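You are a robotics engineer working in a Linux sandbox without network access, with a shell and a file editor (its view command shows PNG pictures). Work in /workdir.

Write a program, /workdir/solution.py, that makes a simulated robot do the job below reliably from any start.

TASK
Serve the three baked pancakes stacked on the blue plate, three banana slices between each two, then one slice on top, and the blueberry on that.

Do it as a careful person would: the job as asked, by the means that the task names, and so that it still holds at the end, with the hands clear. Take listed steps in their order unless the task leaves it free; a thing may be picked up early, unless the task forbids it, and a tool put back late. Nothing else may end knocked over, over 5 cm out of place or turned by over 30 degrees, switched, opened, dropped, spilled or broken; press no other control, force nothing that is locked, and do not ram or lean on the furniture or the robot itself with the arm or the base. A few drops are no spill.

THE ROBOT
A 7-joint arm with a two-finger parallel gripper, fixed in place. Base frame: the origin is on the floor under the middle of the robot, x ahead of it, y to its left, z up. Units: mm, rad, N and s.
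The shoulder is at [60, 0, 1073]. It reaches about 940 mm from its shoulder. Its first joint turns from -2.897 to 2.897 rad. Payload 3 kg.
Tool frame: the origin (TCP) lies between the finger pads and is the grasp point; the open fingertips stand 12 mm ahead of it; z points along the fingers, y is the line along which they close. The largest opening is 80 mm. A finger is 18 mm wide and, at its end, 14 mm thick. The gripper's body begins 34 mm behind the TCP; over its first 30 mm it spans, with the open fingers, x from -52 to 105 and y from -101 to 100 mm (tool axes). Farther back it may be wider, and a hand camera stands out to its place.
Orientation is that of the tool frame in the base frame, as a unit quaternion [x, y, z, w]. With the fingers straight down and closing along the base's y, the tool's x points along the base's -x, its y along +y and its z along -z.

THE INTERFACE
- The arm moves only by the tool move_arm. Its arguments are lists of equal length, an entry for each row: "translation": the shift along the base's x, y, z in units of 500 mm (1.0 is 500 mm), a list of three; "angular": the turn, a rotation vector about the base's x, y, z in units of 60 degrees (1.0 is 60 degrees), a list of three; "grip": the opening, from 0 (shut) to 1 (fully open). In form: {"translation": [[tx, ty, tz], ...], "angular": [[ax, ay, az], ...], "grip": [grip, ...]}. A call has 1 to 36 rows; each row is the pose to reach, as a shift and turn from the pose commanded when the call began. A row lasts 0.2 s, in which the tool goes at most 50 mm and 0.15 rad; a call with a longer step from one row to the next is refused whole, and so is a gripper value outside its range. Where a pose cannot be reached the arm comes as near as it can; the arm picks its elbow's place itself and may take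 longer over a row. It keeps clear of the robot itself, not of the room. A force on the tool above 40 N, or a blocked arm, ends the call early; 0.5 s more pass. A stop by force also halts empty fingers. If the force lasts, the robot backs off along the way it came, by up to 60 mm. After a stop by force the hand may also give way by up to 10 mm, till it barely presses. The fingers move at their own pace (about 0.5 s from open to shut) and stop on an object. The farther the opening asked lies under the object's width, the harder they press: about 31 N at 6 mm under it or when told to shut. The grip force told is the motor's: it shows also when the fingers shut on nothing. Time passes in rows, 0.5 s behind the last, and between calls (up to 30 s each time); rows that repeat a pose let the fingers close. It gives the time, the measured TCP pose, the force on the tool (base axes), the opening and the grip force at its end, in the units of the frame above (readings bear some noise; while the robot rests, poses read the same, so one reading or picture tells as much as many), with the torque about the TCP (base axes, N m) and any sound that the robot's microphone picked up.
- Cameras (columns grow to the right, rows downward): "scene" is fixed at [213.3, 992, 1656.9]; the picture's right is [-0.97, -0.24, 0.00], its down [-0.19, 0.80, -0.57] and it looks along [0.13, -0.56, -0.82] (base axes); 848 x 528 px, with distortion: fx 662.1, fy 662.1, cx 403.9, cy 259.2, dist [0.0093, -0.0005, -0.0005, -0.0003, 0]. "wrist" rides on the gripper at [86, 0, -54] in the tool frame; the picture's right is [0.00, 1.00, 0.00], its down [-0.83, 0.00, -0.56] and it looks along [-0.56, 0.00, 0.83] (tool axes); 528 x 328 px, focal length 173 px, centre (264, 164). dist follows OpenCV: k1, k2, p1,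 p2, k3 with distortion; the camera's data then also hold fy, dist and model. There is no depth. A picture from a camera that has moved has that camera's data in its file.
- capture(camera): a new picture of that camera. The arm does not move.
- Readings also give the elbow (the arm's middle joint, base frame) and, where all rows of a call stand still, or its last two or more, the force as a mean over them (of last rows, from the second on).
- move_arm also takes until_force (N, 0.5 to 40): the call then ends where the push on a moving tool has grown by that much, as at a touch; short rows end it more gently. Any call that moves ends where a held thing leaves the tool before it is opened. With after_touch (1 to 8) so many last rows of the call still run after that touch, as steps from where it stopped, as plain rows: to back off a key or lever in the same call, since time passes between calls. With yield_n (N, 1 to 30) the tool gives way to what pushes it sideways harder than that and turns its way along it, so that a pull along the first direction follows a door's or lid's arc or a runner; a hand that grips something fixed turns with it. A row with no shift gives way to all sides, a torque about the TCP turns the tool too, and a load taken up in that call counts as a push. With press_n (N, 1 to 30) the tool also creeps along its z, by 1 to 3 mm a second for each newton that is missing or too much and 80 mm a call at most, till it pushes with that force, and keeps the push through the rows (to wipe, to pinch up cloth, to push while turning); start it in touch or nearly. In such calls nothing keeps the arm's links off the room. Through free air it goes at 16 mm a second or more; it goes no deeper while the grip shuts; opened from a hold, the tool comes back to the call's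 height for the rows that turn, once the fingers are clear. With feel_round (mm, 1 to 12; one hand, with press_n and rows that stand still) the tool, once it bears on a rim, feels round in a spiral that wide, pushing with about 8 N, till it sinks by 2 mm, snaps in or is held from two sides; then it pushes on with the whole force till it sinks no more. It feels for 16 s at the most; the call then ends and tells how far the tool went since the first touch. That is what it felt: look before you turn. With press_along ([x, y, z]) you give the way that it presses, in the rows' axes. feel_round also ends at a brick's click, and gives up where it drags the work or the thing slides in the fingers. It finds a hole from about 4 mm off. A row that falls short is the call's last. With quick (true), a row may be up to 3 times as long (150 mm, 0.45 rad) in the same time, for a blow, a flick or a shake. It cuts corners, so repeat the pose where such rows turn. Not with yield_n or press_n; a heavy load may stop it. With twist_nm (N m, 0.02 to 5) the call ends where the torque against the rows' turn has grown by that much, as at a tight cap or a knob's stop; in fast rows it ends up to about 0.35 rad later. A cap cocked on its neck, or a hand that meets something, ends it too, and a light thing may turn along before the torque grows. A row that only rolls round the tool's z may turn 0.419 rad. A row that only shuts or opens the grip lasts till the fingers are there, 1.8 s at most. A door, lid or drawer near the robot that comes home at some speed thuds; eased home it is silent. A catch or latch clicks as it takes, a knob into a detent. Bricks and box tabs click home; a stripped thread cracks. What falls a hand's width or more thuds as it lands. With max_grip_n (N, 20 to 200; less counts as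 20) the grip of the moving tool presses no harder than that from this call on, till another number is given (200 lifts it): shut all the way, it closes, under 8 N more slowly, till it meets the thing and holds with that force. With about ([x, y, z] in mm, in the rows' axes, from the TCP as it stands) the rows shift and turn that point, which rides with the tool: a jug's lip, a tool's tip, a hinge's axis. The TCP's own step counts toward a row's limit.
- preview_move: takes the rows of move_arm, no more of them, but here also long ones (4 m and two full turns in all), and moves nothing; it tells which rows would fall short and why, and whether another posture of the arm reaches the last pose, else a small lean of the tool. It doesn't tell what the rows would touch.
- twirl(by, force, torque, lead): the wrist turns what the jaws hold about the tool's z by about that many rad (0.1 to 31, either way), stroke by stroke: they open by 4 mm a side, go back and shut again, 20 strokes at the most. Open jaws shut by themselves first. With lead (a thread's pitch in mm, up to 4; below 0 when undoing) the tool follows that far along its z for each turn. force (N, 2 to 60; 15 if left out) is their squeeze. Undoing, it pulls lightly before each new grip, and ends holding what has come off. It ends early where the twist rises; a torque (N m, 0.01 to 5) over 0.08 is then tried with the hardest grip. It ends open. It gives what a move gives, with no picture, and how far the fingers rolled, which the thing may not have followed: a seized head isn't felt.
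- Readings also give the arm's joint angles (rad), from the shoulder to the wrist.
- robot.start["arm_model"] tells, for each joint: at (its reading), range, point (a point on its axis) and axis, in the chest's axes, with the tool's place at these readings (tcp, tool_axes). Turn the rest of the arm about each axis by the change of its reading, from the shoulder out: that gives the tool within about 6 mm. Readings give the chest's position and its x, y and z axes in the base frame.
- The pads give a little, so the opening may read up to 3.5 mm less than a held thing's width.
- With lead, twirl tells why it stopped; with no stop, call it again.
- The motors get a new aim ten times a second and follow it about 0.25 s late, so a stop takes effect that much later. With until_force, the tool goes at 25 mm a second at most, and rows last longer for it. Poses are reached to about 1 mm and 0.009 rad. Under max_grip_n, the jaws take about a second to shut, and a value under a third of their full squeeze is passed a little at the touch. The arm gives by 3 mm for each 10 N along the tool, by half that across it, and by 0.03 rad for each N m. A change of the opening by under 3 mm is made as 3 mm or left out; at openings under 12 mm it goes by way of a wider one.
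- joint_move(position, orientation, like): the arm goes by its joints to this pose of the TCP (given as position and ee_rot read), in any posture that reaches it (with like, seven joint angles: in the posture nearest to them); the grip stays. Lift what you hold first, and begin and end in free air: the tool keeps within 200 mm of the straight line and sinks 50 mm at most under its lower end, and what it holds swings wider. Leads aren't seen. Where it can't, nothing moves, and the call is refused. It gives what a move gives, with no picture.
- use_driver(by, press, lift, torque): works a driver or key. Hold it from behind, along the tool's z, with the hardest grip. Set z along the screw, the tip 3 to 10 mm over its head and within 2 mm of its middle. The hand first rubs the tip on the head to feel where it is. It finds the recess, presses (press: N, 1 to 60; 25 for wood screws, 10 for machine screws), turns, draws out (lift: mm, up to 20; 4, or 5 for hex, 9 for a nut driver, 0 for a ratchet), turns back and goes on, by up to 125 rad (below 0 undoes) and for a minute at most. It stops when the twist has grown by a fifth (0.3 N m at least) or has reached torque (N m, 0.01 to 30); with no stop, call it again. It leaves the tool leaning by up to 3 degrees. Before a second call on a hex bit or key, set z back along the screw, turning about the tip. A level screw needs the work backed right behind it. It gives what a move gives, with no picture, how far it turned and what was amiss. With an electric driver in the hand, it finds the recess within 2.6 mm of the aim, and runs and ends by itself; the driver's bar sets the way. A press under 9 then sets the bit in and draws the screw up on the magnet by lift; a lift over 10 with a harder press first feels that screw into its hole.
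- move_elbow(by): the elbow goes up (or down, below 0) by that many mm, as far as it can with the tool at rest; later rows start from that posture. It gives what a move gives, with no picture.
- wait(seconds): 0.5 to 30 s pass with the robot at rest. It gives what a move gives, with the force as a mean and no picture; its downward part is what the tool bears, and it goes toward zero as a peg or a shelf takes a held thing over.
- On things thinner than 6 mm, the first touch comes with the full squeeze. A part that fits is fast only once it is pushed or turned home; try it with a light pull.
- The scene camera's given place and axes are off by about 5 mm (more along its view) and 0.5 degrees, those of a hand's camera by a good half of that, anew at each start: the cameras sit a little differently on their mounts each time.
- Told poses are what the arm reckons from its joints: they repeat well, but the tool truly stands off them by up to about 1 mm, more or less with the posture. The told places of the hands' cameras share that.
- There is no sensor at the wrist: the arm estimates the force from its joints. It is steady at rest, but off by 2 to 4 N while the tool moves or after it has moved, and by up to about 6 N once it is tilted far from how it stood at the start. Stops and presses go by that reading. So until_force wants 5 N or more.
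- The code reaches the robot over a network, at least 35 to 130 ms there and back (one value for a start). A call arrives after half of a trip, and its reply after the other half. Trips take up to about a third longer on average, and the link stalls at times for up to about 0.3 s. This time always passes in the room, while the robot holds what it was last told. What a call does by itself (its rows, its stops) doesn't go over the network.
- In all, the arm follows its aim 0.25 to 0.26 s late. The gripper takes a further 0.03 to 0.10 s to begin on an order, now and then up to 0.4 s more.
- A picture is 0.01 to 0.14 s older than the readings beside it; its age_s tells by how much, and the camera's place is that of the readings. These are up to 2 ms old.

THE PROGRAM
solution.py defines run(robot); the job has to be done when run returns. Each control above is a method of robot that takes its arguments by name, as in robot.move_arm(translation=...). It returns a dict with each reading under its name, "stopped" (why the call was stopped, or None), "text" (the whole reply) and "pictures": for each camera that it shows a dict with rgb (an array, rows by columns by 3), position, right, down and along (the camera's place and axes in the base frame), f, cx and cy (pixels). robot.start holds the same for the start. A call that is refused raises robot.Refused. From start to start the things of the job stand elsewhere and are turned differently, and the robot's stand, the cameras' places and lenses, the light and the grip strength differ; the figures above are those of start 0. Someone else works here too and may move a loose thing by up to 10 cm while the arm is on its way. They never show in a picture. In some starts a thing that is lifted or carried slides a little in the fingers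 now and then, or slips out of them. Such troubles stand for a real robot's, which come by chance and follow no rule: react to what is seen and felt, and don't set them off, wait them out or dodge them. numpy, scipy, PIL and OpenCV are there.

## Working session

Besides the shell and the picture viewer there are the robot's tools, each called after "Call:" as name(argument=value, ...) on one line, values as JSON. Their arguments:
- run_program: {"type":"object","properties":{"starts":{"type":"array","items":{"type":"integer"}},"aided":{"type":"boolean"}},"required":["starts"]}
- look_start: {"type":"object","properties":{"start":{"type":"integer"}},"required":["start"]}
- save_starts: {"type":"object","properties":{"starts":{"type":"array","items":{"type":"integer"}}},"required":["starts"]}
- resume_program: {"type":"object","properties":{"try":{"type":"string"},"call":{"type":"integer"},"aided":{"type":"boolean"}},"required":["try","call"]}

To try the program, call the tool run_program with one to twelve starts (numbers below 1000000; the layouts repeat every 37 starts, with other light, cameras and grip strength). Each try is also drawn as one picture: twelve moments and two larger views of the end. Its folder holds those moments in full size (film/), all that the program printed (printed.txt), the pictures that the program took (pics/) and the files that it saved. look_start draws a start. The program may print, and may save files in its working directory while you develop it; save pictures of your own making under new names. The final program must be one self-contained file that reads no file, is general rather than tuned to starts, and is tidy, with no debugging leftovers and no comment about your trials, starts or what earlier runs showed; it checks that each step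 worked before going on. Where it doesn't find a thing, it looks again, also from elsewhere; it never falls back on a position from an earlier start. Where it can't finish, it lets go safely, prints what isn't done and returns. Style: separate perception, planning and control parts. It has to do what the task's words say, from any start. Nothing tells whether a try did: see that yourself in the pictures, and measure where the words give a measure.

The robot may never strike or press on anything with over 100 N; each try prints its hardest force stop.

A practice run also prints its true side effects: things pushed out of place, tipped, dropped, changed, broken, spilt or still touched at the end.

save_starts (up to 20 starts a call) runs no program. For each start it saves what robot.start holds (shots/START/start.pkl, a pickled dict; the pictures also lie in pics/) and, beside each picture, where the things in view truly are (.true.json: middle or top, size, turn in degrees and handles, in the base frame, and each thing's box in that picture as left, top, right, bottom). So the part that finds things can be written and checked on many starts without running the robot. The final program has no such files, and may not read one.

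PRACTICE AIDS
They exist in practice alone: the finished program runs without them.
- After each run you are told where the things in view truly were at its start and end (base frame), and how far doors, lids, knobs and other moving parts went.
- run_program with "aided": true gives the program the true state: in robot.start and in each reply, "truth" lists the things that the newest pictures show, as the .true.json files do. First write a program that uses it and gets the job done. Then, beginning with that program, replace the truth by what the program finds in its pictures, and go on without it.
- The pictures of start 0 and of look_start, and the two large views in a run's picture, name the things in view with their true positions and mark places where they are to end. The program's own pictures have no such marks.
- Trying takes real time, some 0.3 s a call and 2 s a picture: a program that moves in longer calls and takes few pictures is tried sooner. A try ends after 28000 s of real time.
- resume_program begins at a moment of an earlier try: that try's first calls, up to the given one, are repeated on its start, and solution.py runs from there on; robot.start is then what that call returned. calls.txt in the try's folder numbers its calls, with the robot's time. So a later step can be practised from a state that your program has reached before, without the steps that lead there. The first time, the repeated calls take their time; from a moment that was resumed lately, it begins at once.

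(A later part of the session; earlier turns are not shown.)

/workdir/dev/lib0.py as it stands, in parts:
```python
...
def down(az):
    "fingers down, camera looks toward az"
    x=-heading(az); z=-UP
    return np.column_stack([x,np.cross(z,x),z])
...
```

View /workdir/dev/a.png

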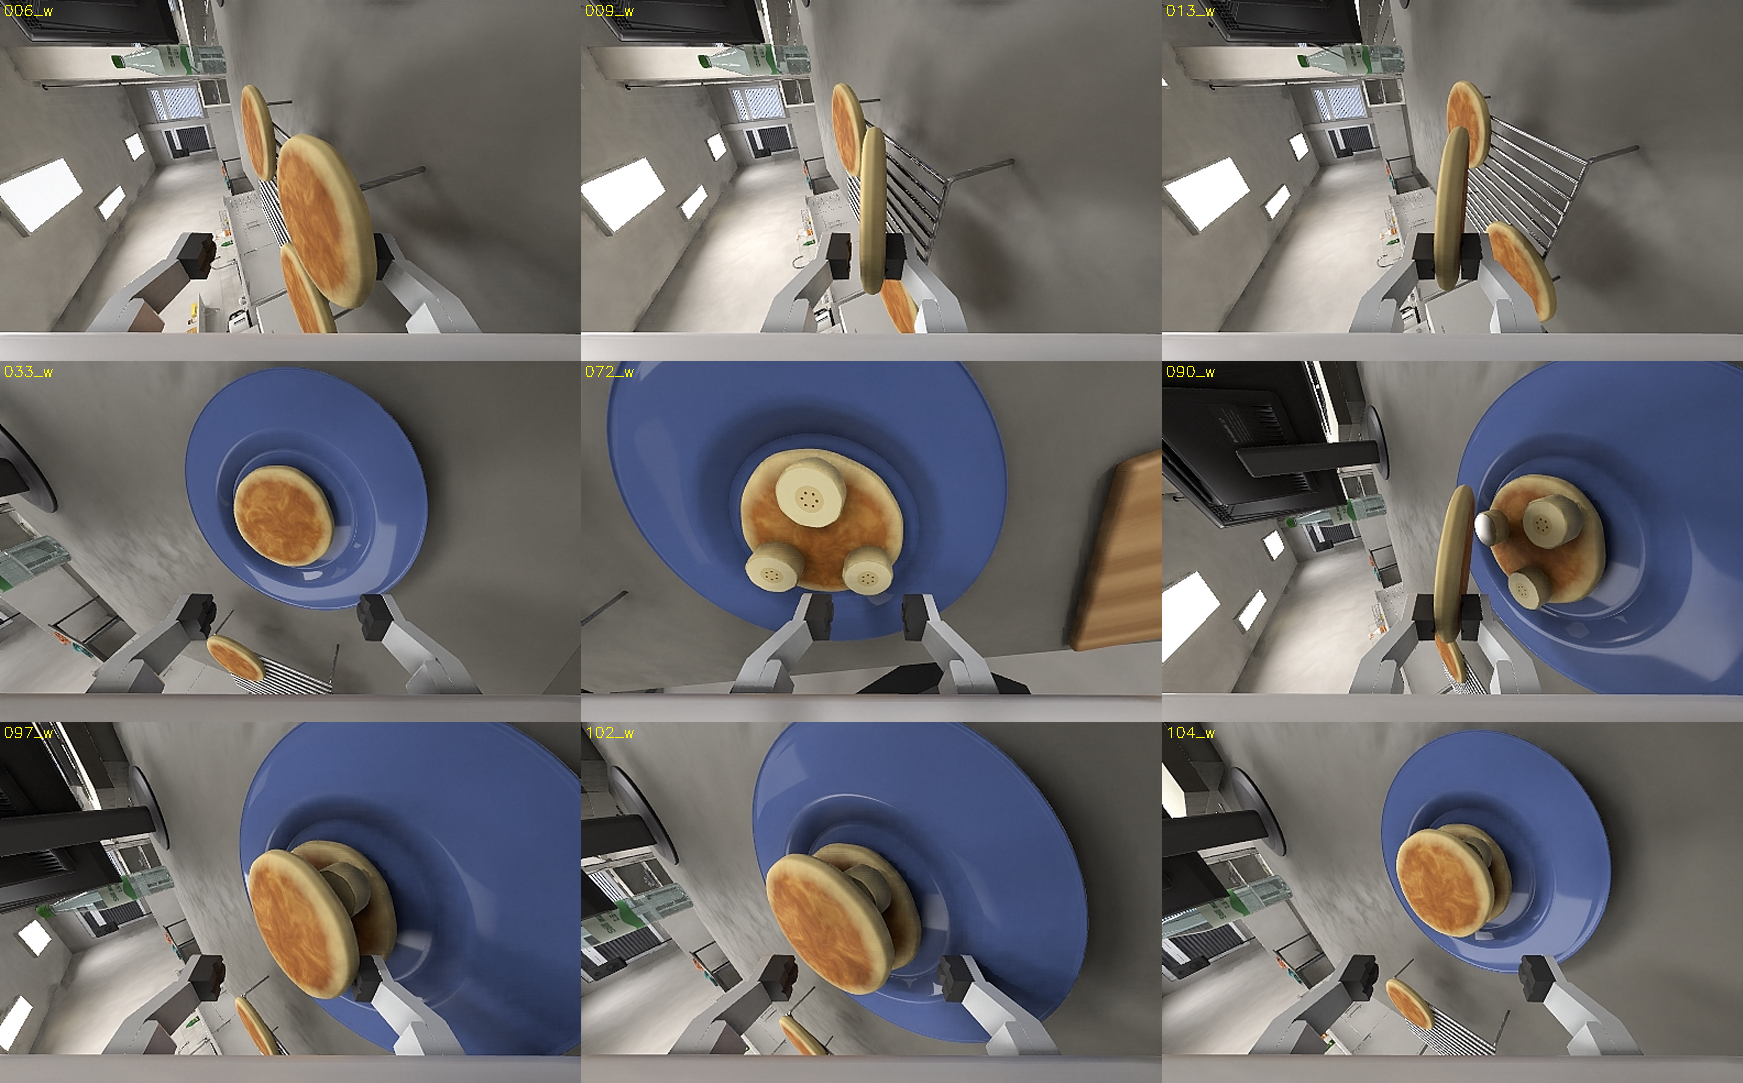

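```bash
mkdir -p /workdir/src && cd /workdir && cat > src/a_base.py <<'EOF'
"""Stacks three pancakes on the blue plate, with banana slices between and a slice and a berry on top.

The parts: sizes and geometry, perception, planning, control, and the job that ties them together.
Lengths are in mm and angles in rad; places are in the robot's base frame unless said otherwise.
"""
from collections import namedtuple
from dataclasses import dataclass, field

import cv2
import numpy as np
from scipy.optimize import least_squares
from scipy.spatial.transform import Rotation

# ======================================================================================
# Sizes and geometry
# ======================================================================================

DEG = np.pi / 180
UP = np.array([0.0, 0.0, 1.0])

TABLE_Z = 760.0
BOARD_Z = 772.0
BOARD_HALF = np.array([100.0, 110.0])
RACK_Z = 815.0
RACK_HALF = np.array([88.0, 97.0])
PLATE_R = 110.0
PLATE_FLOOR_Z, PLATE_RIM_Z = 766.0, 780.0
PLATE_PROFILE = ((66.0, 82.0, PLATE_R), (PLATE_FLOOR_Z, 777.0, PLATE_RIM_Z))    # radii, heights
PANCAKE_R, PANCAKE_H = 52.0, 12.0
RIM_R = PANCAKE_H / 2                   # a pancake's rim is half round
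FLAT_R = PANCAKE_R - RIM_R
SLICE_R, SLICE_H = 15.8, 15.0
BERRY_R, BERRY_H = 8.6, 13.0

OPEN = 80.0
PAD_BACK, PAD_TIP, PAD_HALF = -3.5, 12.4, 9.0       # a finger pad's extent along the tool's z and x
FINGER_THICK = 14.0

Pose = namedtuple("Pose", "p R opening")
Rect = namedtuple("Rect", "xy yaw half")


def unit(v):
    return np.asarray(v, float) / np.linalg.norm(v)


def heading(azimuth):
    return np.array([np.cos(azimuth), np.sin(azimuth), 0.0])


def azimuth_of(v):
    return np.arctan2(v[1], v[0])


def wrap(angle):
    return (angle + np.pi) % (2 * np.pi) - np.pi


def at_height(xy, z):
    return np.array([xy[0], xy[1], z], float)


def apart(a, b):
    """The distance between two places, seen from above."""
    return float(np.hypot(a[0] - b[0], a[1] - b[1]))


def rotation(vector):
    return cv2.Rodrigues(np.asarray(vector, float))[0]


def turn_between(first, second):
    return Rotation.from_matrix(second @ first.T).as_rotvec()


def dip(azimuth, angle):
    """The rotation that tips the level direction at this azimuth downward."""
    return rotation(heading(azimuth + np.pi / 2) * angle)


def shifted(pose, by):
    return pose._replace(p=pose.p + by)


def outside(rect, points):
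    """How far points lie outside a rectangle, seen from above; negative inside."""
    c, s = np.cos(rect.yaw), np.sin(rect.yaw)
    over = np.abs((points[..., :2] - rect.xy) @ np.array([[c, -s], [s, c]])) - rect.half
    return np.linalg.norm(np.maximum(over, 0), axis=-1) + np.minimum(over.max(axis=-1), 0)

EOF
cat > src/c_plan.py <<'EOF'

# ======================================================================================
# Planning
# ======================================================================================

SHOULDER = np.array([60.0, 0.0, 1073.0])
UPPER_ARM, FOREARM, FOREARM_KINK = 326.6, 392.8, 12.1 * DEG
WRIST_BACK, WRIST_ASIDE = 207.0, 88.0
TOOL_DOWN = np.diag([1.0, -1.0, -1.0])
CAMERA_AT = np.array([86.0, 0.0, -54.0])
CAMERA_ALONG = np.array([-0.56, 0.0, 0.83])

WEDGE = 12.5            # the least opening round a pancake: it hangs in the jaws by its weight, unsqueezed
SLIDE_IN = 40.0         # the level way along which the lower finger goes under a pancake
SLIDE_ON = 10.0         # how far a pancake slides ahead while it is let down
SLICE_RING = 32.0       # the slices of a layer lie on a circle of this radius
SLICE_TURNS = (0.0, 116 * DEG, -116 * DEG)


def lattice(xs, ys, zs):
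    return np.stack(np.meshgrid(xs, ys, zs), axis=-1).reshape(-1, 3).astype(float)


def ring(count):
    angles = np.arange(count) * 2 * np.pi / count
    return np.column_stack([np.cos(angles), np.sin(angles), np.zeros(count)])


HAND = np.vstack([
    lattice(np.linspace(-31, 31, 6), np.linspace(-101, 101, 29), [-34]),         # body, toward the fingers
    lattice(np.linspace(-31, 31, 6), [-101, 101], np.linspace(-44, -104, 6)),    # body, both ends
    lattice([66, 86, 105], [-20, 0, 20], [-36, -60, -85]),                       # camera
    lattice([-52], [-20, 0, 20], [-36, -60, -85]),                               # plug
    *[52 * ring(12) + [0, 0, z] for z in (-115, -160, -205)]])                   # wrist


def finger(opening, sign):
    """Points on the finger at the tool's +y or -y."""
    across = np.linspace(-PAD_HALF, PAD_HALF, 4)
    points = np.vstack([lattice(across, [0, FINGER_THICK], [PAD_TIP, 4, PAD_BACK]), lattice(across, [27], [-16, -30])])
    return (points + [0, opening / 2, 0]) * [1, sign, 1]


def placed(points, pose):
    return points @ pose.R.T + pose.p


@dataclass
class World:
    """Where things stand, as last seen."""
    plate: np.ndarray = None
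    rack: Rect = None
    board: Rect = None
    pancakes: list = field(default_factory=list)    # the middles of those not yet served
    fruit: list = field(default_factory=list)       # the tops of slices and berry not yet served
    stack: np.ndarray = None                        # the middle of the stack's upper face

    def heights(self, points, margin):
        """The height of what stands under each point, or within the margin of it."""
        xy = points[:, :2]
        radius = np.linalg.norm(xy - self.plate[:2], axis=1) if self.plate is not None else np.inf
        z = np.where(radius < PLATE_R + margin, np.interp(radius + margin, *PLATE_PROFILE), TABLE_Z)
        for rect, top in ((self.board, BOARD_Z), (self.rack, RACK_Z)):
            if rect is not None:
                z = np.where(outside(rect, xy) < margin, np.maximum(z, top), z)
        discs = [(middle + UP * RIM_R, PANCAKE_R) for middle in self.pancakes] + [(top, SLICE_R) for top in self.fruit]
        if self.stack is not None:
            discs.append((self.stack, PANCAKE_R))
        for top, size in discs:
            z = np.where(np.linalg.norm(xy - top[:2], axis=1) < size + margin, np.maximum(z, top[2]), z)
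        return z

    def room(self, points, margin=5.0):
        """The least height of these points over what stands under them."""
        return float(np.min(points[:, 2] - self.heights(points, margin)))


# ---- the arm's reach

def ease(pose):
    """How far the arm stays from its limits at this pose, elbow up: about in rad, negative beyond them."""
    along = pose.R[:, 2]
    flange = pose.p - WRIST_BACK * along - SHOULDER
    forearm = unit(flange)
    for _ in range(6):
        wrist = flange - WRIST_ASIDE * unit(forearm - along * (forearm @ along) + 1e-9)
        span = np.linalg.norm(wrist)
        corner = np.arccos(np.clip((span ** 2 + FOREARM ** 2 - UPPER_ARM ** 2) / (2 * span * FOREARM), -1, 1))
        slope = np.arcsin(wrist[2] / span) - corner - FOREARM_KINK
        forearm = heading(azimuth_of(wrist)) * np.cos(slope) + UP * np.sin(slope)
    hinge = unit(np.cross(forearm, along))
    bend = np.arccos(forearm @ along)
    twist = np.arccos(np.clip(hinge @ heading(azimuth_of(wrist) + np.pi / 2), -1, 1))
    roll = np.arctan2(np.cross(hinge, pose.R[:, 0]) @ along, hinge @ pose.R[:, 0])
    roll_room = 2.86 - abs(wrap(roll + 2.356))
    return min((UPPER_ARM + FOREARM - 6 - span) / 60, (span - 230) / 100, bend - 0.3, 2.0 - twist, roll_room - 0.15)


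def bearing(place):
    return azimuth_of(np.asarray(place)[:2] - SHOULDER[:2])


def upright(spin, lean=0.0):
    """Fingers down and the camera toward this azimuth; with lean, the fingers point that way too."""
    return dip(spin, -lean) @ rotation(UP * spin) @ TOOL_DOWN


def slanted(azimuth, pitch, skew, side):
    """The jaws one over the other, tipped down toward the azimuth, and the camera left (side 1) or right (-1).

    The fingers point by the skew to the left of that azimuth.
    """
    along, closing = heading(azimuth + skew), UP * side
    return dip(azimuth, pitch) @ np.column_stack([np.cross(closing, along), closing, along])


# ---- ways through the air

def to_polar(pose):
    """Reach, bearing, height, spin, two tilts and opening; the spin is counted as the last joint can wind it."""
    axis = np.cross(-UP, pose.R[:, 2])
    tilt = axis / max(np.linalg.norm(axis), 1e-9) * np.arccos(np.clip(-pose.R[2, 2], -1, 1))
    turn = bearing(pose.p)
    spin = turn + 220 * DEG + wrap(azimuth_of(rotation(-tilt) @ pose.R[:, 0]) - turn - 220 * DEG)
    return np.r_[apart(pose.p, SHOULDER), turn, pose.p[2], spin, (rotation(-UP * spin) @ tilt)[:2], pose.opening]


def from_polar(state):
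    reach, turn, z, spin, tilt_x, tilt_y, opening = state
    return Pose(at_height(SHOULDER + reach * heading(turn), z),
                rotation(UP * spin) @ rotation([tilt_x, tilt_y, 0.0]) @ TOOL_DOWN, opening)


def route(start, goal, world, load=None, margin=22.0):
    """Legs that lead up, across over everything on the table, and down. The load is given in the tool frame."""
    first, last = to_polar(start), to_polar(goal)
    way = []
    for t in np.linspace(0, 1, 17):
        state = first + (last - first) * t
        while 0 < t < 1 and state[0] > 600 and ease(from_polar(state)) < 0.05 and state[0] > min(first[0], last[0]) - 120:
            state[0] -= 10
        way.append(from_polar(state))
    cruise = 0.0
    for pose in way:
        parts = [HAND, finger(pose.opening, 1), finger(pose.opening, -1)] + ([] if load is None else [load])
        cruise = max(cruise, pose.p[2] + margin - world.room(placed(np.vstack(parts), pose), margin))
    way = [pose._replace(p=at_height(pose.p, max(pose.p[2], cruise))) for pose in way]
    return [[way[0]], way[1:], [goal]]


def view_poses(target, distance, near_spin):
    """Poses from which the wrist camera looks down on the target, the handiest first."""
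    options = []
    for spin in bearing(target) + np.arange(110, 351, 30) * DEG:
        for lean in np.array([30, 18]) * DEG:
            R = upright(spin, lean)
            pose = Pose(target + UP * distance - R @ CAMERA_AT, R, OPEN)
            cost = abs(spin - near_spin) - 4 * min(ease(pose), 0.35) - lean
            options.append((cost, len(options), pose))
    return [pose for _, _, pose in sorted(options)]


# ---- pancakes

Grip = namedtuple("Grip", "azimuth pitch skew side depth cost")
Hold = namedtuple("Hold", "middle normal side opening")         # a held pancake, in the tool frame


def pad_pose(edge, R, side, opening):
    """The pose that has the middle of the lower pad's back edge at this place."""
    return Pose(edge + R[:, 1] * side * opening / 2 - R[:, 2] * PAD_BACK, R, opening)


def under_rim(middle, azimuth, depth, tilt):
    """Where a point under a pancake's near side goes as the pancake is tipped up, rolling on its far rim."""
    ahead = heading(azimuth)
    return middle + ahead * (FLAT_R + RIM_R * tilt) - dip(azimuth, tilt) @ (ahead * (FLAT_R + depth) + UP * RIM_R)


def scoop_poses(middle, grip):
    """The pose in front of an overhanging pancake, that with a finger under it, and those that tip it up."""
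    R = slanted(grip.azimuth, grip.pitch, grip.skew, grip.side)
    sink = UP * PAD_HALF * abs(np.sin(grip.skew)) * np.sin(grip.pitch)
    edge = under_rim(middle, grip.azimuth, grip.depth, 0.0) - sink
    under = pad_pose(edge - UP * 2.5, R, grip.side, OPEN)
    front = shifted(under, -heading(grip.azimuth + grip.skew) * SLIDE_IN)
    top = pad_pose(under_rim(middle, grip.azimuth, grip.depth, grip.pitch + 2.5 * DEG), R, grip.side, WEDGE + 0.5)
    first = pad_pose(under_rim(middle, grip.azimuth, grip.depth, 3 * DEG) - sink, R, grip.side, OPEN)
    return front, under, [first, top._replace(opening=OPEN)]


def finger_gap(middle, grip, rack):
    """How far the lower finger stays from the rack's frame."""
    _, under, _ = scoop_poses(middle, grip)
    return float(outside(rack, placed(finger(OPEN, -grip.side), under)).min())


def grips(middle, world):
    """The ways to take a pancake off the rack, the safest first."""
    rest = World(world.plate, None, world.board, [p for p in world.pancakes if apart(p, middle) > 20], world.fruit, world.stack)
    found = []
    for azimuth in world.rack.yaw + np.arange(0, 360, 6) * DEG:
        if outside(world.rack, middle - heading(azimuth) * 38) < 7:
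            continue
        for skew in np.arange(-40, 41, 8) * DEG:
            trials = [Grip(azimuth, 24 * DEG, skew, 1, depth, 0.0) for depth in (42.0, 43.5, 45.0, 46.5)]
            gaps = [finger_gap(middle, trial, world.rack) for trial in trials]
            fitting = [(trial, gap) for trial, gap in zip(trials, gaps) if gap >= 3.0]
            if not fitting:
                continue
            trial, gap = min(fitting, key=lambda item: 0.35 * item[0].depth - min(item[1], 4.5))
            side = 1 if wrap(azimuth + skew - bearing(middle)) > 0 else -1
            for pitch in np.arange(24, 43, 2) * DEG:
                grip = trial._replace(pitch=pitch, side=side)
                front, under, tipping = scoop_poses(middle, grip)
                slide = [shifted(front, (under.p - front.p) * t) for t in (0, 0.25, 0.5, 0.75, 1)]
                hand = np.vstack([placed(HAND, pose) for pose in slide + tipping])
                lower = np.vstack([placed(finger(OPEN, -side), pose) for pose in slide])
                if min(world.room(hand), rest.room(lower)) > 5:
                    freedom = min(ease(pose) for pose in (front, under, tipping[-1]))
                    cost = (abs(skew) / (12 * DEG) + (pitch / DEG - 24) / 5 + 0.35 * (grip.depth - 42)
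                            - min(gap, 4.5) - 8 * min(freedom, 0.3))
                    if freedom > 0:
                        found.append(grip._replace(cost=cost))
                    break
    return sorted(found, key=lambda grip: grip.cost)


def expected_hold(grip):
    """How a pancake hangs in the jaws after this grip."""
    R = slanted(0.0, 0.0, grip.skew, grip.side)
    droop = dip(0.0, 7 * DEG)
    return Hold(R.T @ droop @ [grip.depth, 0, 0] + [0, 0, PAD_BACK], R.T @ droop @ UP, grip.side, WEDGE + 0.5)


def held_points(hold):
    """Points round a held pancake's rim, in the tool frame."""
    across = unit(np.cross(hold.normal, [0, 0, 1.0]))
    circle = ring(16) @ np.array([across, np.cross(hold.normal, across), hold.normal]) * PANCAKE_R
    return np.vstack([hold.middle + circle + hold.normal * side for side in (-RIM_R, RIM_R)])


Laying = namedtuple("Laying", "above touch lowering leaving")


def laying(hold, seat, floor, azimuth, world):
    """Poses that set a held pancake's far rim down and then lower its near side on the opening jaws.

    The seat is the middle of its underside as it is to lie, the floor the height of what is under the finger.
    """
    side, ahead = hold.side, heading(azimuth)
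    middle = seat + UP * RIM_R - ahead * SLIDE_ON
    reach = hold.middle - [0, 0, PAD_BACK]
    skew, depth = -side * np.arctan2(reach[0], reach[2]), np.hypot(reach[0], reach[2])

    def clear(*poses):
        return world.room(np.vstack([placed(HAND, pose) for pose in poses])) > 4

    for pitch in np.arange(22, 60) * DEG:
        R = slanted(azimuth, pitch, skew, side)
        normal = R @ hold.normal
        downhill = unit(normal * normal[2] - UP)
        pivot = middle + ahead * (FLAT_R + RIM_R * np.arccos(normal[2]))
        touch = Pose(pivot - downhill * FLAT_R - R @ hold.middle - UP * 1.5, R, hold.opening)
        if clear(touch):
            break
    else:
        return None

    def with_room(edge, opening, least_pitch):
        for steeper in np.arange(least_pitch, 80 * DEG, DEG / 2):
            R = slanted(azimuth, steeper, skew, side)
            pose = pad_pose(edge, R, side, opening)
            pose = shifted(pose, UP * max(0.0, floor + 2.5 - placed(finger(opening, -side), pose)[:, 2].min()))
            if clear(pose, shifted(pose, -ahead * 12 + UP * 4)):
                return pose, steeper
        return None, None

    first_tilt = pitch
    last_tilt = np.arcsin((floor + 22 - seat[2]) / (FLAT_R + depth))
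    lowering = []
    for t in np.linspace(0, 1, 11)[1:]:
        edge = under_rim(middle, azimuth, depth, first_tilt + (last_tilt - first_tilt) * t)
        opening = hold.opening + (OPEN - hold.opening) * min(1.0, 1.35 * t)
        pose, pitch = with_room(edge, opening, max(pitch - 2 * DEG, (20 + 36 * t) * DEG))
        if pose is None:
            return None
        lowering.append(pose)
    free = shifted(pose, -ahead * 24 + UP * 8)
    return Laying(shifted(touch, UP * 16), touch, lowering, [free, shifted(free, UP * 50 - ahead * 10)])


def layings(hold, seat, floor, world, azimuths):
    """The ways to lay a held pancake down from these directions, the safest first, each with its direction."""
    found = []
    for azimuth in azimuths:
        if hold.side * wrap(azimuth - bearing(seat)) < -25 * DEG or abs(wrap(azimuth - bearing(seat))) > 135 * DEG:
            continue
        plan = laying(hold, seat, floor, azimuth, world)
        if plan is not None:
            freedom = min(ease(pose) for pose in (plan.above, plan.lowering[-1], plan.leaving[-1]))
            steepness = -plan.touch.R[2, 2] - plan.lowering[-1].R[2, 2]
            if freedom > 0:
                found.append((4 * steepness - min(freedom, 0.6), azimuth, plan))
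    return [(azimuth, plan) for _, azimuth, plan in sorted(found, key=lambda item: item[0])]


# ---- fruit

def slice_seats(top, azimuth):
    """Where the three slices go on a pancake, so that the next can be laid from this direction."""
    return [top + heading(azimuth + turn) * SLICE_RING for turn in SLICE_TURNS]


def fruit_pose(foot, lean, opening, turn=-25 * DEG):
    """The pose with the pads on either side of a piece of fruit whose underside has its middle at the foot."""
    R = upright(bearing(foot) + turn, lean)
    pad_middle = (PAD_TIP + PAD_BACK) / 2
    height = 2.0 + PAD_HALF * np.sin(lean) + (PAD_TIP - pad_middle) * np.cos(lean)
    return Pose(foot + UP * height - R[:, 2] * pad_middle, R, opening)


def fruit_lean(*feet):
    """The least lean of the tool with which the arm reaches these places."""
    leans = np.arange(0, 41, 4) * DEG
    return max(leans, key=lambda lean: min(0.3, *[ease(fruit_pose(foot, lean, OPEN)) for foot in feet]) - 0.1 * lean)

EOF
cat > dev/t2.py <<'EOF'
import sys,json,time,pickle
for f in ('a_base','c_plan'): exec(open(f'/workdir/src/{f}.py').read())
def world_of(T):
    g=lambda n:[x for x in T if x['name']==n]
    w=World(); w.plate=np.array(g('blue plate')[0]['centre'],float)
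    P=g('baked pancake'); w.pancakes=[np.array(x['centre'],float) for x in P]
    a=azimuth_of(w.pancakes[1]-w.pancakes[0]); c=np.mean(w.pancakes,0)-rotation(UP*a)@[62/3,-98/3,0]
    w.rack=Rect(c[:2],a,RACK_HALF); w.fruit=[at_height(x['centre'],787) for x in g('banana slice')]
    return w
if __name__=='__main__':
  for s in range(27):
    T=json.load(open(f'/workdir/shots/{s}/pics/000_scene.true.json'))['things']
    if sum(x['name']=='baked pancake' for x in T)<3: T=json.load(open(f'/workdir/shots/{s}/pics/000_wrist.true.json'))['things']
    try: w=world_of(T)
    except Exception as e: print(s,'skip'); continue
    P=list(w.pancakes); out=[]; t=time.time()
    def show(G,m):
        if not G: return '%-32s'%'none'
        g=G[0]; e=ease(scoop_poses(m,g)[2][-1]); return 'p%2.0f k%+3.0f s%+d d%4.1f g%3.1f e%.2f c%4.1f'%(g.pitch/DEG,g.skew/DEG,g.side,g.depth,finger_gap(m,g,w.rack),e,g.cost)
    for i in range(3): out.append(show(grips(P[i],w),P[i]))
    w.pancakes=[P[0],P[2]]; w.stack=at_height(w.plate,793); out.append(show(grips(P[2],w),P[2]))
    print('%2d'%s,' | '.join(out),'%.1fs'%(time.time()-t))
EOF
python3 dev/t2.py
```

```text
 0 p24 k +0 s-1 d46.5 g4.7 e0.31 c-5.3 | p24 k -8 s-1 d46.5 g4.5 e0.28 c-4.4 | p40 k +0 s+1 d46.5 g7.7 e0.75 c-2.1 | none                             2.8s
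 1 p26 k-16 s-1 d46.5 g4.7 e0.28 c-3.3 | p30 k-24 s-1 d46.5 g5.7 e0.34 c-2.1 | none                             | none                             2.9s
 2 p24 k +0 s-1 d45.0 g5.0 e0.32 c-5.8 | p24 k -8 s-1 d45.0 g4.5 e0.29 c-5.0 | p38 k +0 s+1 d45.0 g6.6 e0.64 c-3.1 | none                             3.7s
 3 p24 k +0 s-1 d42.0 g4.5 e0.40 c-6.9 | p24 k +0 s-1 d42.0 g4.5 e0.27 c-6.4 | p40 k +0 s+1 d45.0 g6.6 e0.37 c-2.4 | p40 k +0 s+1 d45.0 g6.6 e0.37 c-2.4 3.4s
 4 p24 k +0 s-1 d43.5 g4.8 e0.26 c-6.0 | p24 k +0 s-1 d46.5 g4.6 e0.31 c-5.3 | p40 k +0 s+1 d45.0 g7.3 e0.41 c-2.6 | p40 k +0 s+1 d45.0 g7.3 e0.41 c-2.6 3.7s
 5 p24 k -8 s-1 d45.0 g4.4 e0.28 c-4.9 | p24 k -8 s-1 d46.5 g4.4 e0.20 c-3.6 | p24 k +0 s+1 d46.5 g3.0 e0.58 c-3.9 | p24 k +0 s+1 d46.5 g3.0 e0.58 c-3.9 3.0s
 6 p24 k +0 s-1 d46.5 g4.6 e0.36 c-5.3 | p24 k -8 s-1 d46.5 g4.4 e0.34 c-4.6 | p40 k +0 s+1 d45.0 g6.5 e0.66 c-2.3 | p40 k +0 s+1 d45.0 g6.5 e0.66 c-2.3 3.2s
 7 p24 k -8 s-1 d45.0 g4.4 e0.31 c-5.1 | p24 k -8 s-1 d46.5 g4.3 e0.24 c-3.9 | p32 k -8 s+1 d46.5 g6.0 e0.42 c-3.1 | p32 k -8 s+1 d46.5 g6.0 e0.42 c-3.1 2.6s
 8 p24 k +0 s-1 d45.0 g5.0 e0.31 c-5.8 | p24 k -8 s-1 d45.0 g4.5 e0.29 c-5.0 | p38 k +0 s+1 d45.0 g6.0 e0.65 c-2.6 | none                             3.0s
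 9 p24 k +0 s-1 d43.5 g5.1 e0.38 c-6.4 | p24 k -8 s-1 d43.5 g4.4 e0.31 c-5.6 | none                             | none                             2.7s
10 p24 k +0 s-1 d43.5 g4.8 e0.30 c-6.2 | p24 k +0 s-1 d46.5 g4.5 e0.32 c-5.3 | p40 k +0 s+1 d46.5 g6.5 e0.12 c 0.0 | p40 k +0 s+1 d46.5 g6.5 e0.12 c 0.0 3.6s
11 p26 k-16 s-1 d46.5 g4.9 e0.31 c-3.6 | p30 k-24 s-1 d46.5 g5.9 e0.35 c-2.1 | none                             | p30 k-24 s+1 d46.5 g4.7 e0.41 c-1.4 3.2s
12 p30 k-24 s-1 d46.5 g5.6 e0.35 c-2.1 | p30 k+24 s+1 d46.5 g4.3 e0.31 c-1.0 | p38 k -8 s+1 d46.5 g7.0 e0.42 c-1.6 | p38 k -8 s+1 d46.5 g7.0 e0.42 c-1.6 3.0s
13 p24 k -8 s-1 d45.0 g4.6 e0.30 c-5.1 | p24 k -8 s-1 d46.5 g4.5 e0.22 c-3.9 | p40 k +0 s+1 d46.5 g5.3 e0.33 c-0.4 | none                             3.5s
14 p24 k +0 s-1 d43.5 g4.7 e0.25 c-5.9 | p24 k +0 s-1 d46.5 g4.5 e0.30 c-5.2 | p40 k +0 s+1 d45.0 g6.7 e0.65 c-2.5 | p40 k +0 s+1 d45.0 g6.7 e0.65 c-2.5 3.5s
15 p24 k +0 s-1 d45.0 g4.9 e0.33 c-5.8 | p24 k -8 s-1 d45.0 g4.4 e0.29 c-4.9 | p24 k +0 s+1 d46.5 g4.6 e0.28 c-4.7 | p24 k +0 s+1 d46.5 g4.6 e0.28 c-4.7 2.9s
16 p24 k +0 s-1 d42.0 g4.3 e0.35 c-6.7 | p24 k +0 s-1 d43.5 g4.7 e0.27 c-6.1 | p24 k +8 s+1 d46.5 g3.1 e0.49 c-3.3 | p24 k +8 s+1 d46.5 g3.1 e0.49 c-3.3 3.5s
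17 p30 k-24 s-1 d46.5 g5.7 e0.33 c-2.1 | p30 k+24 s+1 d46.5 g5.7 e0.23 c-1.4 | none                             | p30 k-16 s+1 d46.5 g4.5 e0.39 c-1.9 2.6s
18 p24 k +0 s-1 d43.5 g4.8 e0.27 c-6.0 | p24 k +0 s-1 d46.5 g4.5 e0.31 c-5.3 | p40 k +0 s+1 d46.5 g7.5 e0.45 c-2.1 | none                             3.5s
19 p24 k +0 s-1 d45.0 g5.1 e0.53 c-5.8 | p24 k +0 s-1 d42.0 g4.6 e0.67 c-6.9 | p40 k +0 s+1 d46.5 g6.7 e0.17 c-1.0 | p40 k +0 s+1 d46.5 g6.7 e0.17 c-1.0 3.0s
20 p24 k +0 s-1 d42.0 g4.3 e0.37 c-6.7 | p24 k +0 s-1 d43.5 g4.7 e0.28 c-6.1 | p40 k +0 s+1 d45.0 g7.0 e0.53 c-2.6 | p40 k +0 s+1 d45.0 g7.0 e0.53 c-2.6 3.3s
21 p24 k +0 s-1 d43.5 g4.8 e0.28 c-6.1 | p24 k +0 s-1 d46.5 g4.5 e0.37 c-5.3 | p40 k +0 s+1 d45.0 g6.8 e0.52 c-2.6 | p40 k +0 s+1 d46.5 g5.7 e0.37 c-1.0 3.4s
22 p24 k +0 s-1 d42.0 g4.6 e0.58 c-6.9 | p24 k +0 s-1 d42.0 g4.6 e0.44 c-6.9 | p40 k +0 s+1 d45.0 g7.0 e0.25 c-2.3 | p40 k +0 s+1 d45.0 g7.0 e0.25 c-2.3 4.1s
23 p24 k +0 s-1 d42.0 g4.4 e0.38 c-6.8 | p24 k +0 s-1 d43.5 g4.8 e0.34 c-6.4 | p40 k +0 s+1 d45.0 g7.1 e0.39 c-2.6 | p40 k +0 s+1 d45.0 g7.1 e0.39 c-2.6 4.1s
24 p24 k +0 s-1 d43.5 g5.0 e0.33 c-6.4 | p24 k +0 s-1 d46.5 g4.8 e0.36 c-5.3 | p38 k +0 s+1 d46.5 g5.3 e0.20 c-0.1 | none                             3.7s
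25 p24 k -8 s-1 d46.5 g4.5 e0.30 c-4.5 | p26 k-16 s-1 d46.5 g4.8 e0.29 c-3.4 | p40 k +0 s+1 d45.0 g6.8 e0.38 c-2.6 | p42 k -8 s+1 d45.0 g6.9 e0.54 c-1.1 3.6s
26 p26 k-16 s-1 d46.5 g4.8 e0.34 c-3.6 | p26 k-16 s-1 d46.5 g4.8 e0.14 c-2.2 | none                             | none                             3.4s
```

```bash
cd /workdir && cat > dev/t3.py <<'EOF'
exec(open('/workdir/dev/t2.py').read().split("if __name__")[0])
for s in range(27):
    T=json.load(open(f'/workdir/shots/{s}/pics/000_scene.true.json'))['things']
    w=world_of(T); m=w.pancakes[2]
    pl=rotation(-UP*w.rack.yaw)@(w.plate-at_height(w.rack.xy,0))
    out=[]
    for off in (0,15,30,45,60,75,90):   # tool heading from rack -x toward +y
        az=w.rack.yaw+np.pi-off*0.3*DEG; sk=-off*0.7*DEG
        e=[max(ease(scoop_poses(m,Grip(az,p*DEG,sk,sd,46,0))[2][-1]) for sd in (1,-1)) for p in (26,40)]
        out.append('%5.2f/%5.2f'%tuple(e))
    print('%2d d%4.0f del%4.0f plate(%3.0f,%4.0f) pd %3.0f'%(s,apart(m,SHOULDER),wrap(w.rack.yaw+np.pi/2-bearing(m))/DEG,pl[0],pl[1],apart(w.plate,SHOULDER)),*out)
EOF
python3 dev/t3.py
```

```text
 0 d 775 del -21 plate(260,  32) pd 711  0.72/ 0.75  0.46/ 0.45  0.11/ 0.20 -0.32/-0.03 -0.85/-0.96 -0.93/-0.66 -0.53/-0.34
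 1 d 906 del  -1 plate(229,-204) pd 670 -2.27/-2.03 -1.39/-1.20 -0.63/-0.51 -0.11/-0.07  0.03/-0.16 -0.11/-0.50 -1.04/-0.30
 2 d 741 del -26 plate(240,  31) pd 662  0.60/ 0.62  0.30/ 0.35 -0.08/ 0.12 -0.55/-0.40 -1.06/-0.99 -0.77/-0.51 -0.40/-0.22
 3 d 550 del -41 plate(272, 144) pd 532  0.22/ 0.38 -0.17/-0.06 -0.60/-0.62 -1.05/-1.08 -0.81/-0.61 -0.42/-0.25 -0.06/ 0.05
 4 d 828 del -27 plate(297, -26) pd 676  0.43/ 0.41  0.42/ 0.37  0.06/ 0.09 -0.42/-0.10 -1.08/-0.20 -0.66/-0.29 -0.30/-0.08
 5 d 736 del -18 plate(243, -61) pd 592  0.74/ 0.76  0.47/ 0.48  0.12/ 0.24 -0.30/-0.14 -0.78/-0.87 -1.03/-0.81 -0.63/-0.45
 6 d 716 del -23 plate(276,  31) pd 643  0.64/ 0.66  0.34/ 0.40 -0.03/ 0.17 -0.47/-0.38 -0.96/-1.13 -0.87/-0.65 -0.50/-0.33
 7 d 825 del -18 plate(277, -89) pd 648  0.02/ 0.09  0.58/ 0.54  0.27/ 0.25 -0.14/-0.01 -0.69/-0.19 -1.00/-0.65 -0.56/-0.33
 8 d 742 del -26 plate(232,  77) pd 710  0.61/ 0.63  0.31/ 0.35 -0.08/ 0.12 -0.54/-0.39 -1.06/-1.00 -0.77/-0.52 -0.40/-0.22
 9 d 890 del -28 plate(261, -94) pd 677 -0.39/-0.46  0.14/ 0.07  0.23/ 0.10 -0.03/-0.41 -1.12/-0.42 -0.46/ 0.01 -0.15/ 0.12
10 d 873 del -26 plate(301,  46) pd 794 -0.25/-0.29  0.29/ 0.24  0.23/ 0.12 -0.18/-0.18 -0.98/-0.18 -0.60/-0.01 -0.25/ 0.01
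11 d 845 del  -4 plate(231,-194) pd 608 -1.08/-0.86 -0.21/-0.07  0.39/ 0.48  0.23/ 0.22 -0.19/-0.02 -0.75/-0.70 -0.97/-0.72
12 d 770 del   1 plate(304, -57) pd 712 -0.25/ 0.04  0.53/ 0.78  0.55/ 0.55  0.22/ 0.32 -0.18/-0.09 -0.64/-0.70 -1.11/-1.03
13 d 838 del -17 plate(263, -13) pd 740 -0.20/-0.13  0.44/ 0.48  0.32/ 0.27 -0.08/ 0.01 -0.62/-0.18 -1.03/-0.63 -0.57/-0.33
14 d 797 del -28 plate(296,  17) pd 686  0.64/ 0.65  0.35/ 0.34 -0.02/ 0.07 -0.52/-0.14 -1.11/-0.77 -0.68/-0.36 -0.32/-0.12
15 d 847 del -24 plate(252,-122) pd 621  0.02/ 0.02  0.52/ 0.45  0.19/ 0.14 -0.25/-0.05 -0.92/-0.25 -0.74/-0.29 -0.35/-0.11
16 d 789 del -37 plate(282, -35) pd 602  0.47/ 0.48  0.14/ 0.19 -0.30/-0.07 -0.87/-0.21 -0.83/-0.38 -0.41/-0.12 -0.10/ 0.09
17 d 805 del   3 plate(300, -95) pd 714 -0.88/-0.56 -0.01/ 0.22  0.61/ 0.59  0.30/ 0.34 -0.10/ 0.05 -0.57/-0.57 -1.07/-1.06
18 d 839 del -27 plate(253, -25) pd 700  0.26/ 0.25  0.45/ 0.39  0.10/ 0.09 -0.38/-0.08 -1.06/-0.22 -0.65/-0.25 -0.29/-0.06
19 d 767 del -61 plate(268, 139) pd 653 -0.11/ 0.08 -0.61/-0.13 -1.04/-0.19 -0.51/-0.01 -0.13/ 0.19  0.16/ 0.38  0.39/ 0.53
20 d 829 del -36 plate(274, -33) pd 649  0.55/ 0.53  0.24/ 0.22 -0.16/-0.04 -0.77/-0.17 -0.82/-0.10 -0.39/-0.05 -0.08/ 0.12
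21 d 611 del -30 plate(246, 106) pd 596  0.46/ 0.52  0.11/ 0.27 -0.30/-0.21 -0.74/-0.82 -1.10/-0.91 -0.70/-0.51 -0.34/-0.20
22 d 723 del -50 plate(237, 142) pd 673  0.10/ 0.25 -0.32/-0.00 -0.83/-0.48 -0.91/-0.52 -0.48/-0.15 -0.13/ 0.10  0.16/ 0.30
23 d 706 del -41 plate(291,  63) pd 596  0.31/ 0.39 -0.07/ 0.15 -0.52/-0.28 -1.04/-1.04 -0.78/-0.48 -0.39/-0.16 -0.07/ 0.09
24 d 873 del -27 plate(240,  19) pd 777 -0.16/-0.21  0.34/ 0.28  0.20/ 0.10 -0.23/-0.21 -1.08/-0.16 -0.55/-0.00 -0.21/ 0.04
25 d 790 del -13 plate(236, -33) pd 688  0.25/ 0.38  0.61/ 0.59  0.31/ 0.32 -0.08/ 0.09 -0.57/-0.47 -1.10/-0.96 -0.74/-0.53
26 d 857 del  -5 plate(300, -52) pd 769 -1.22/-1.02 -0.36/-0.21  0.25/ 0.33  0.25/ 0.21 -0.17/-0.03 -0.75/-0.31 -0.93/-0.66
```

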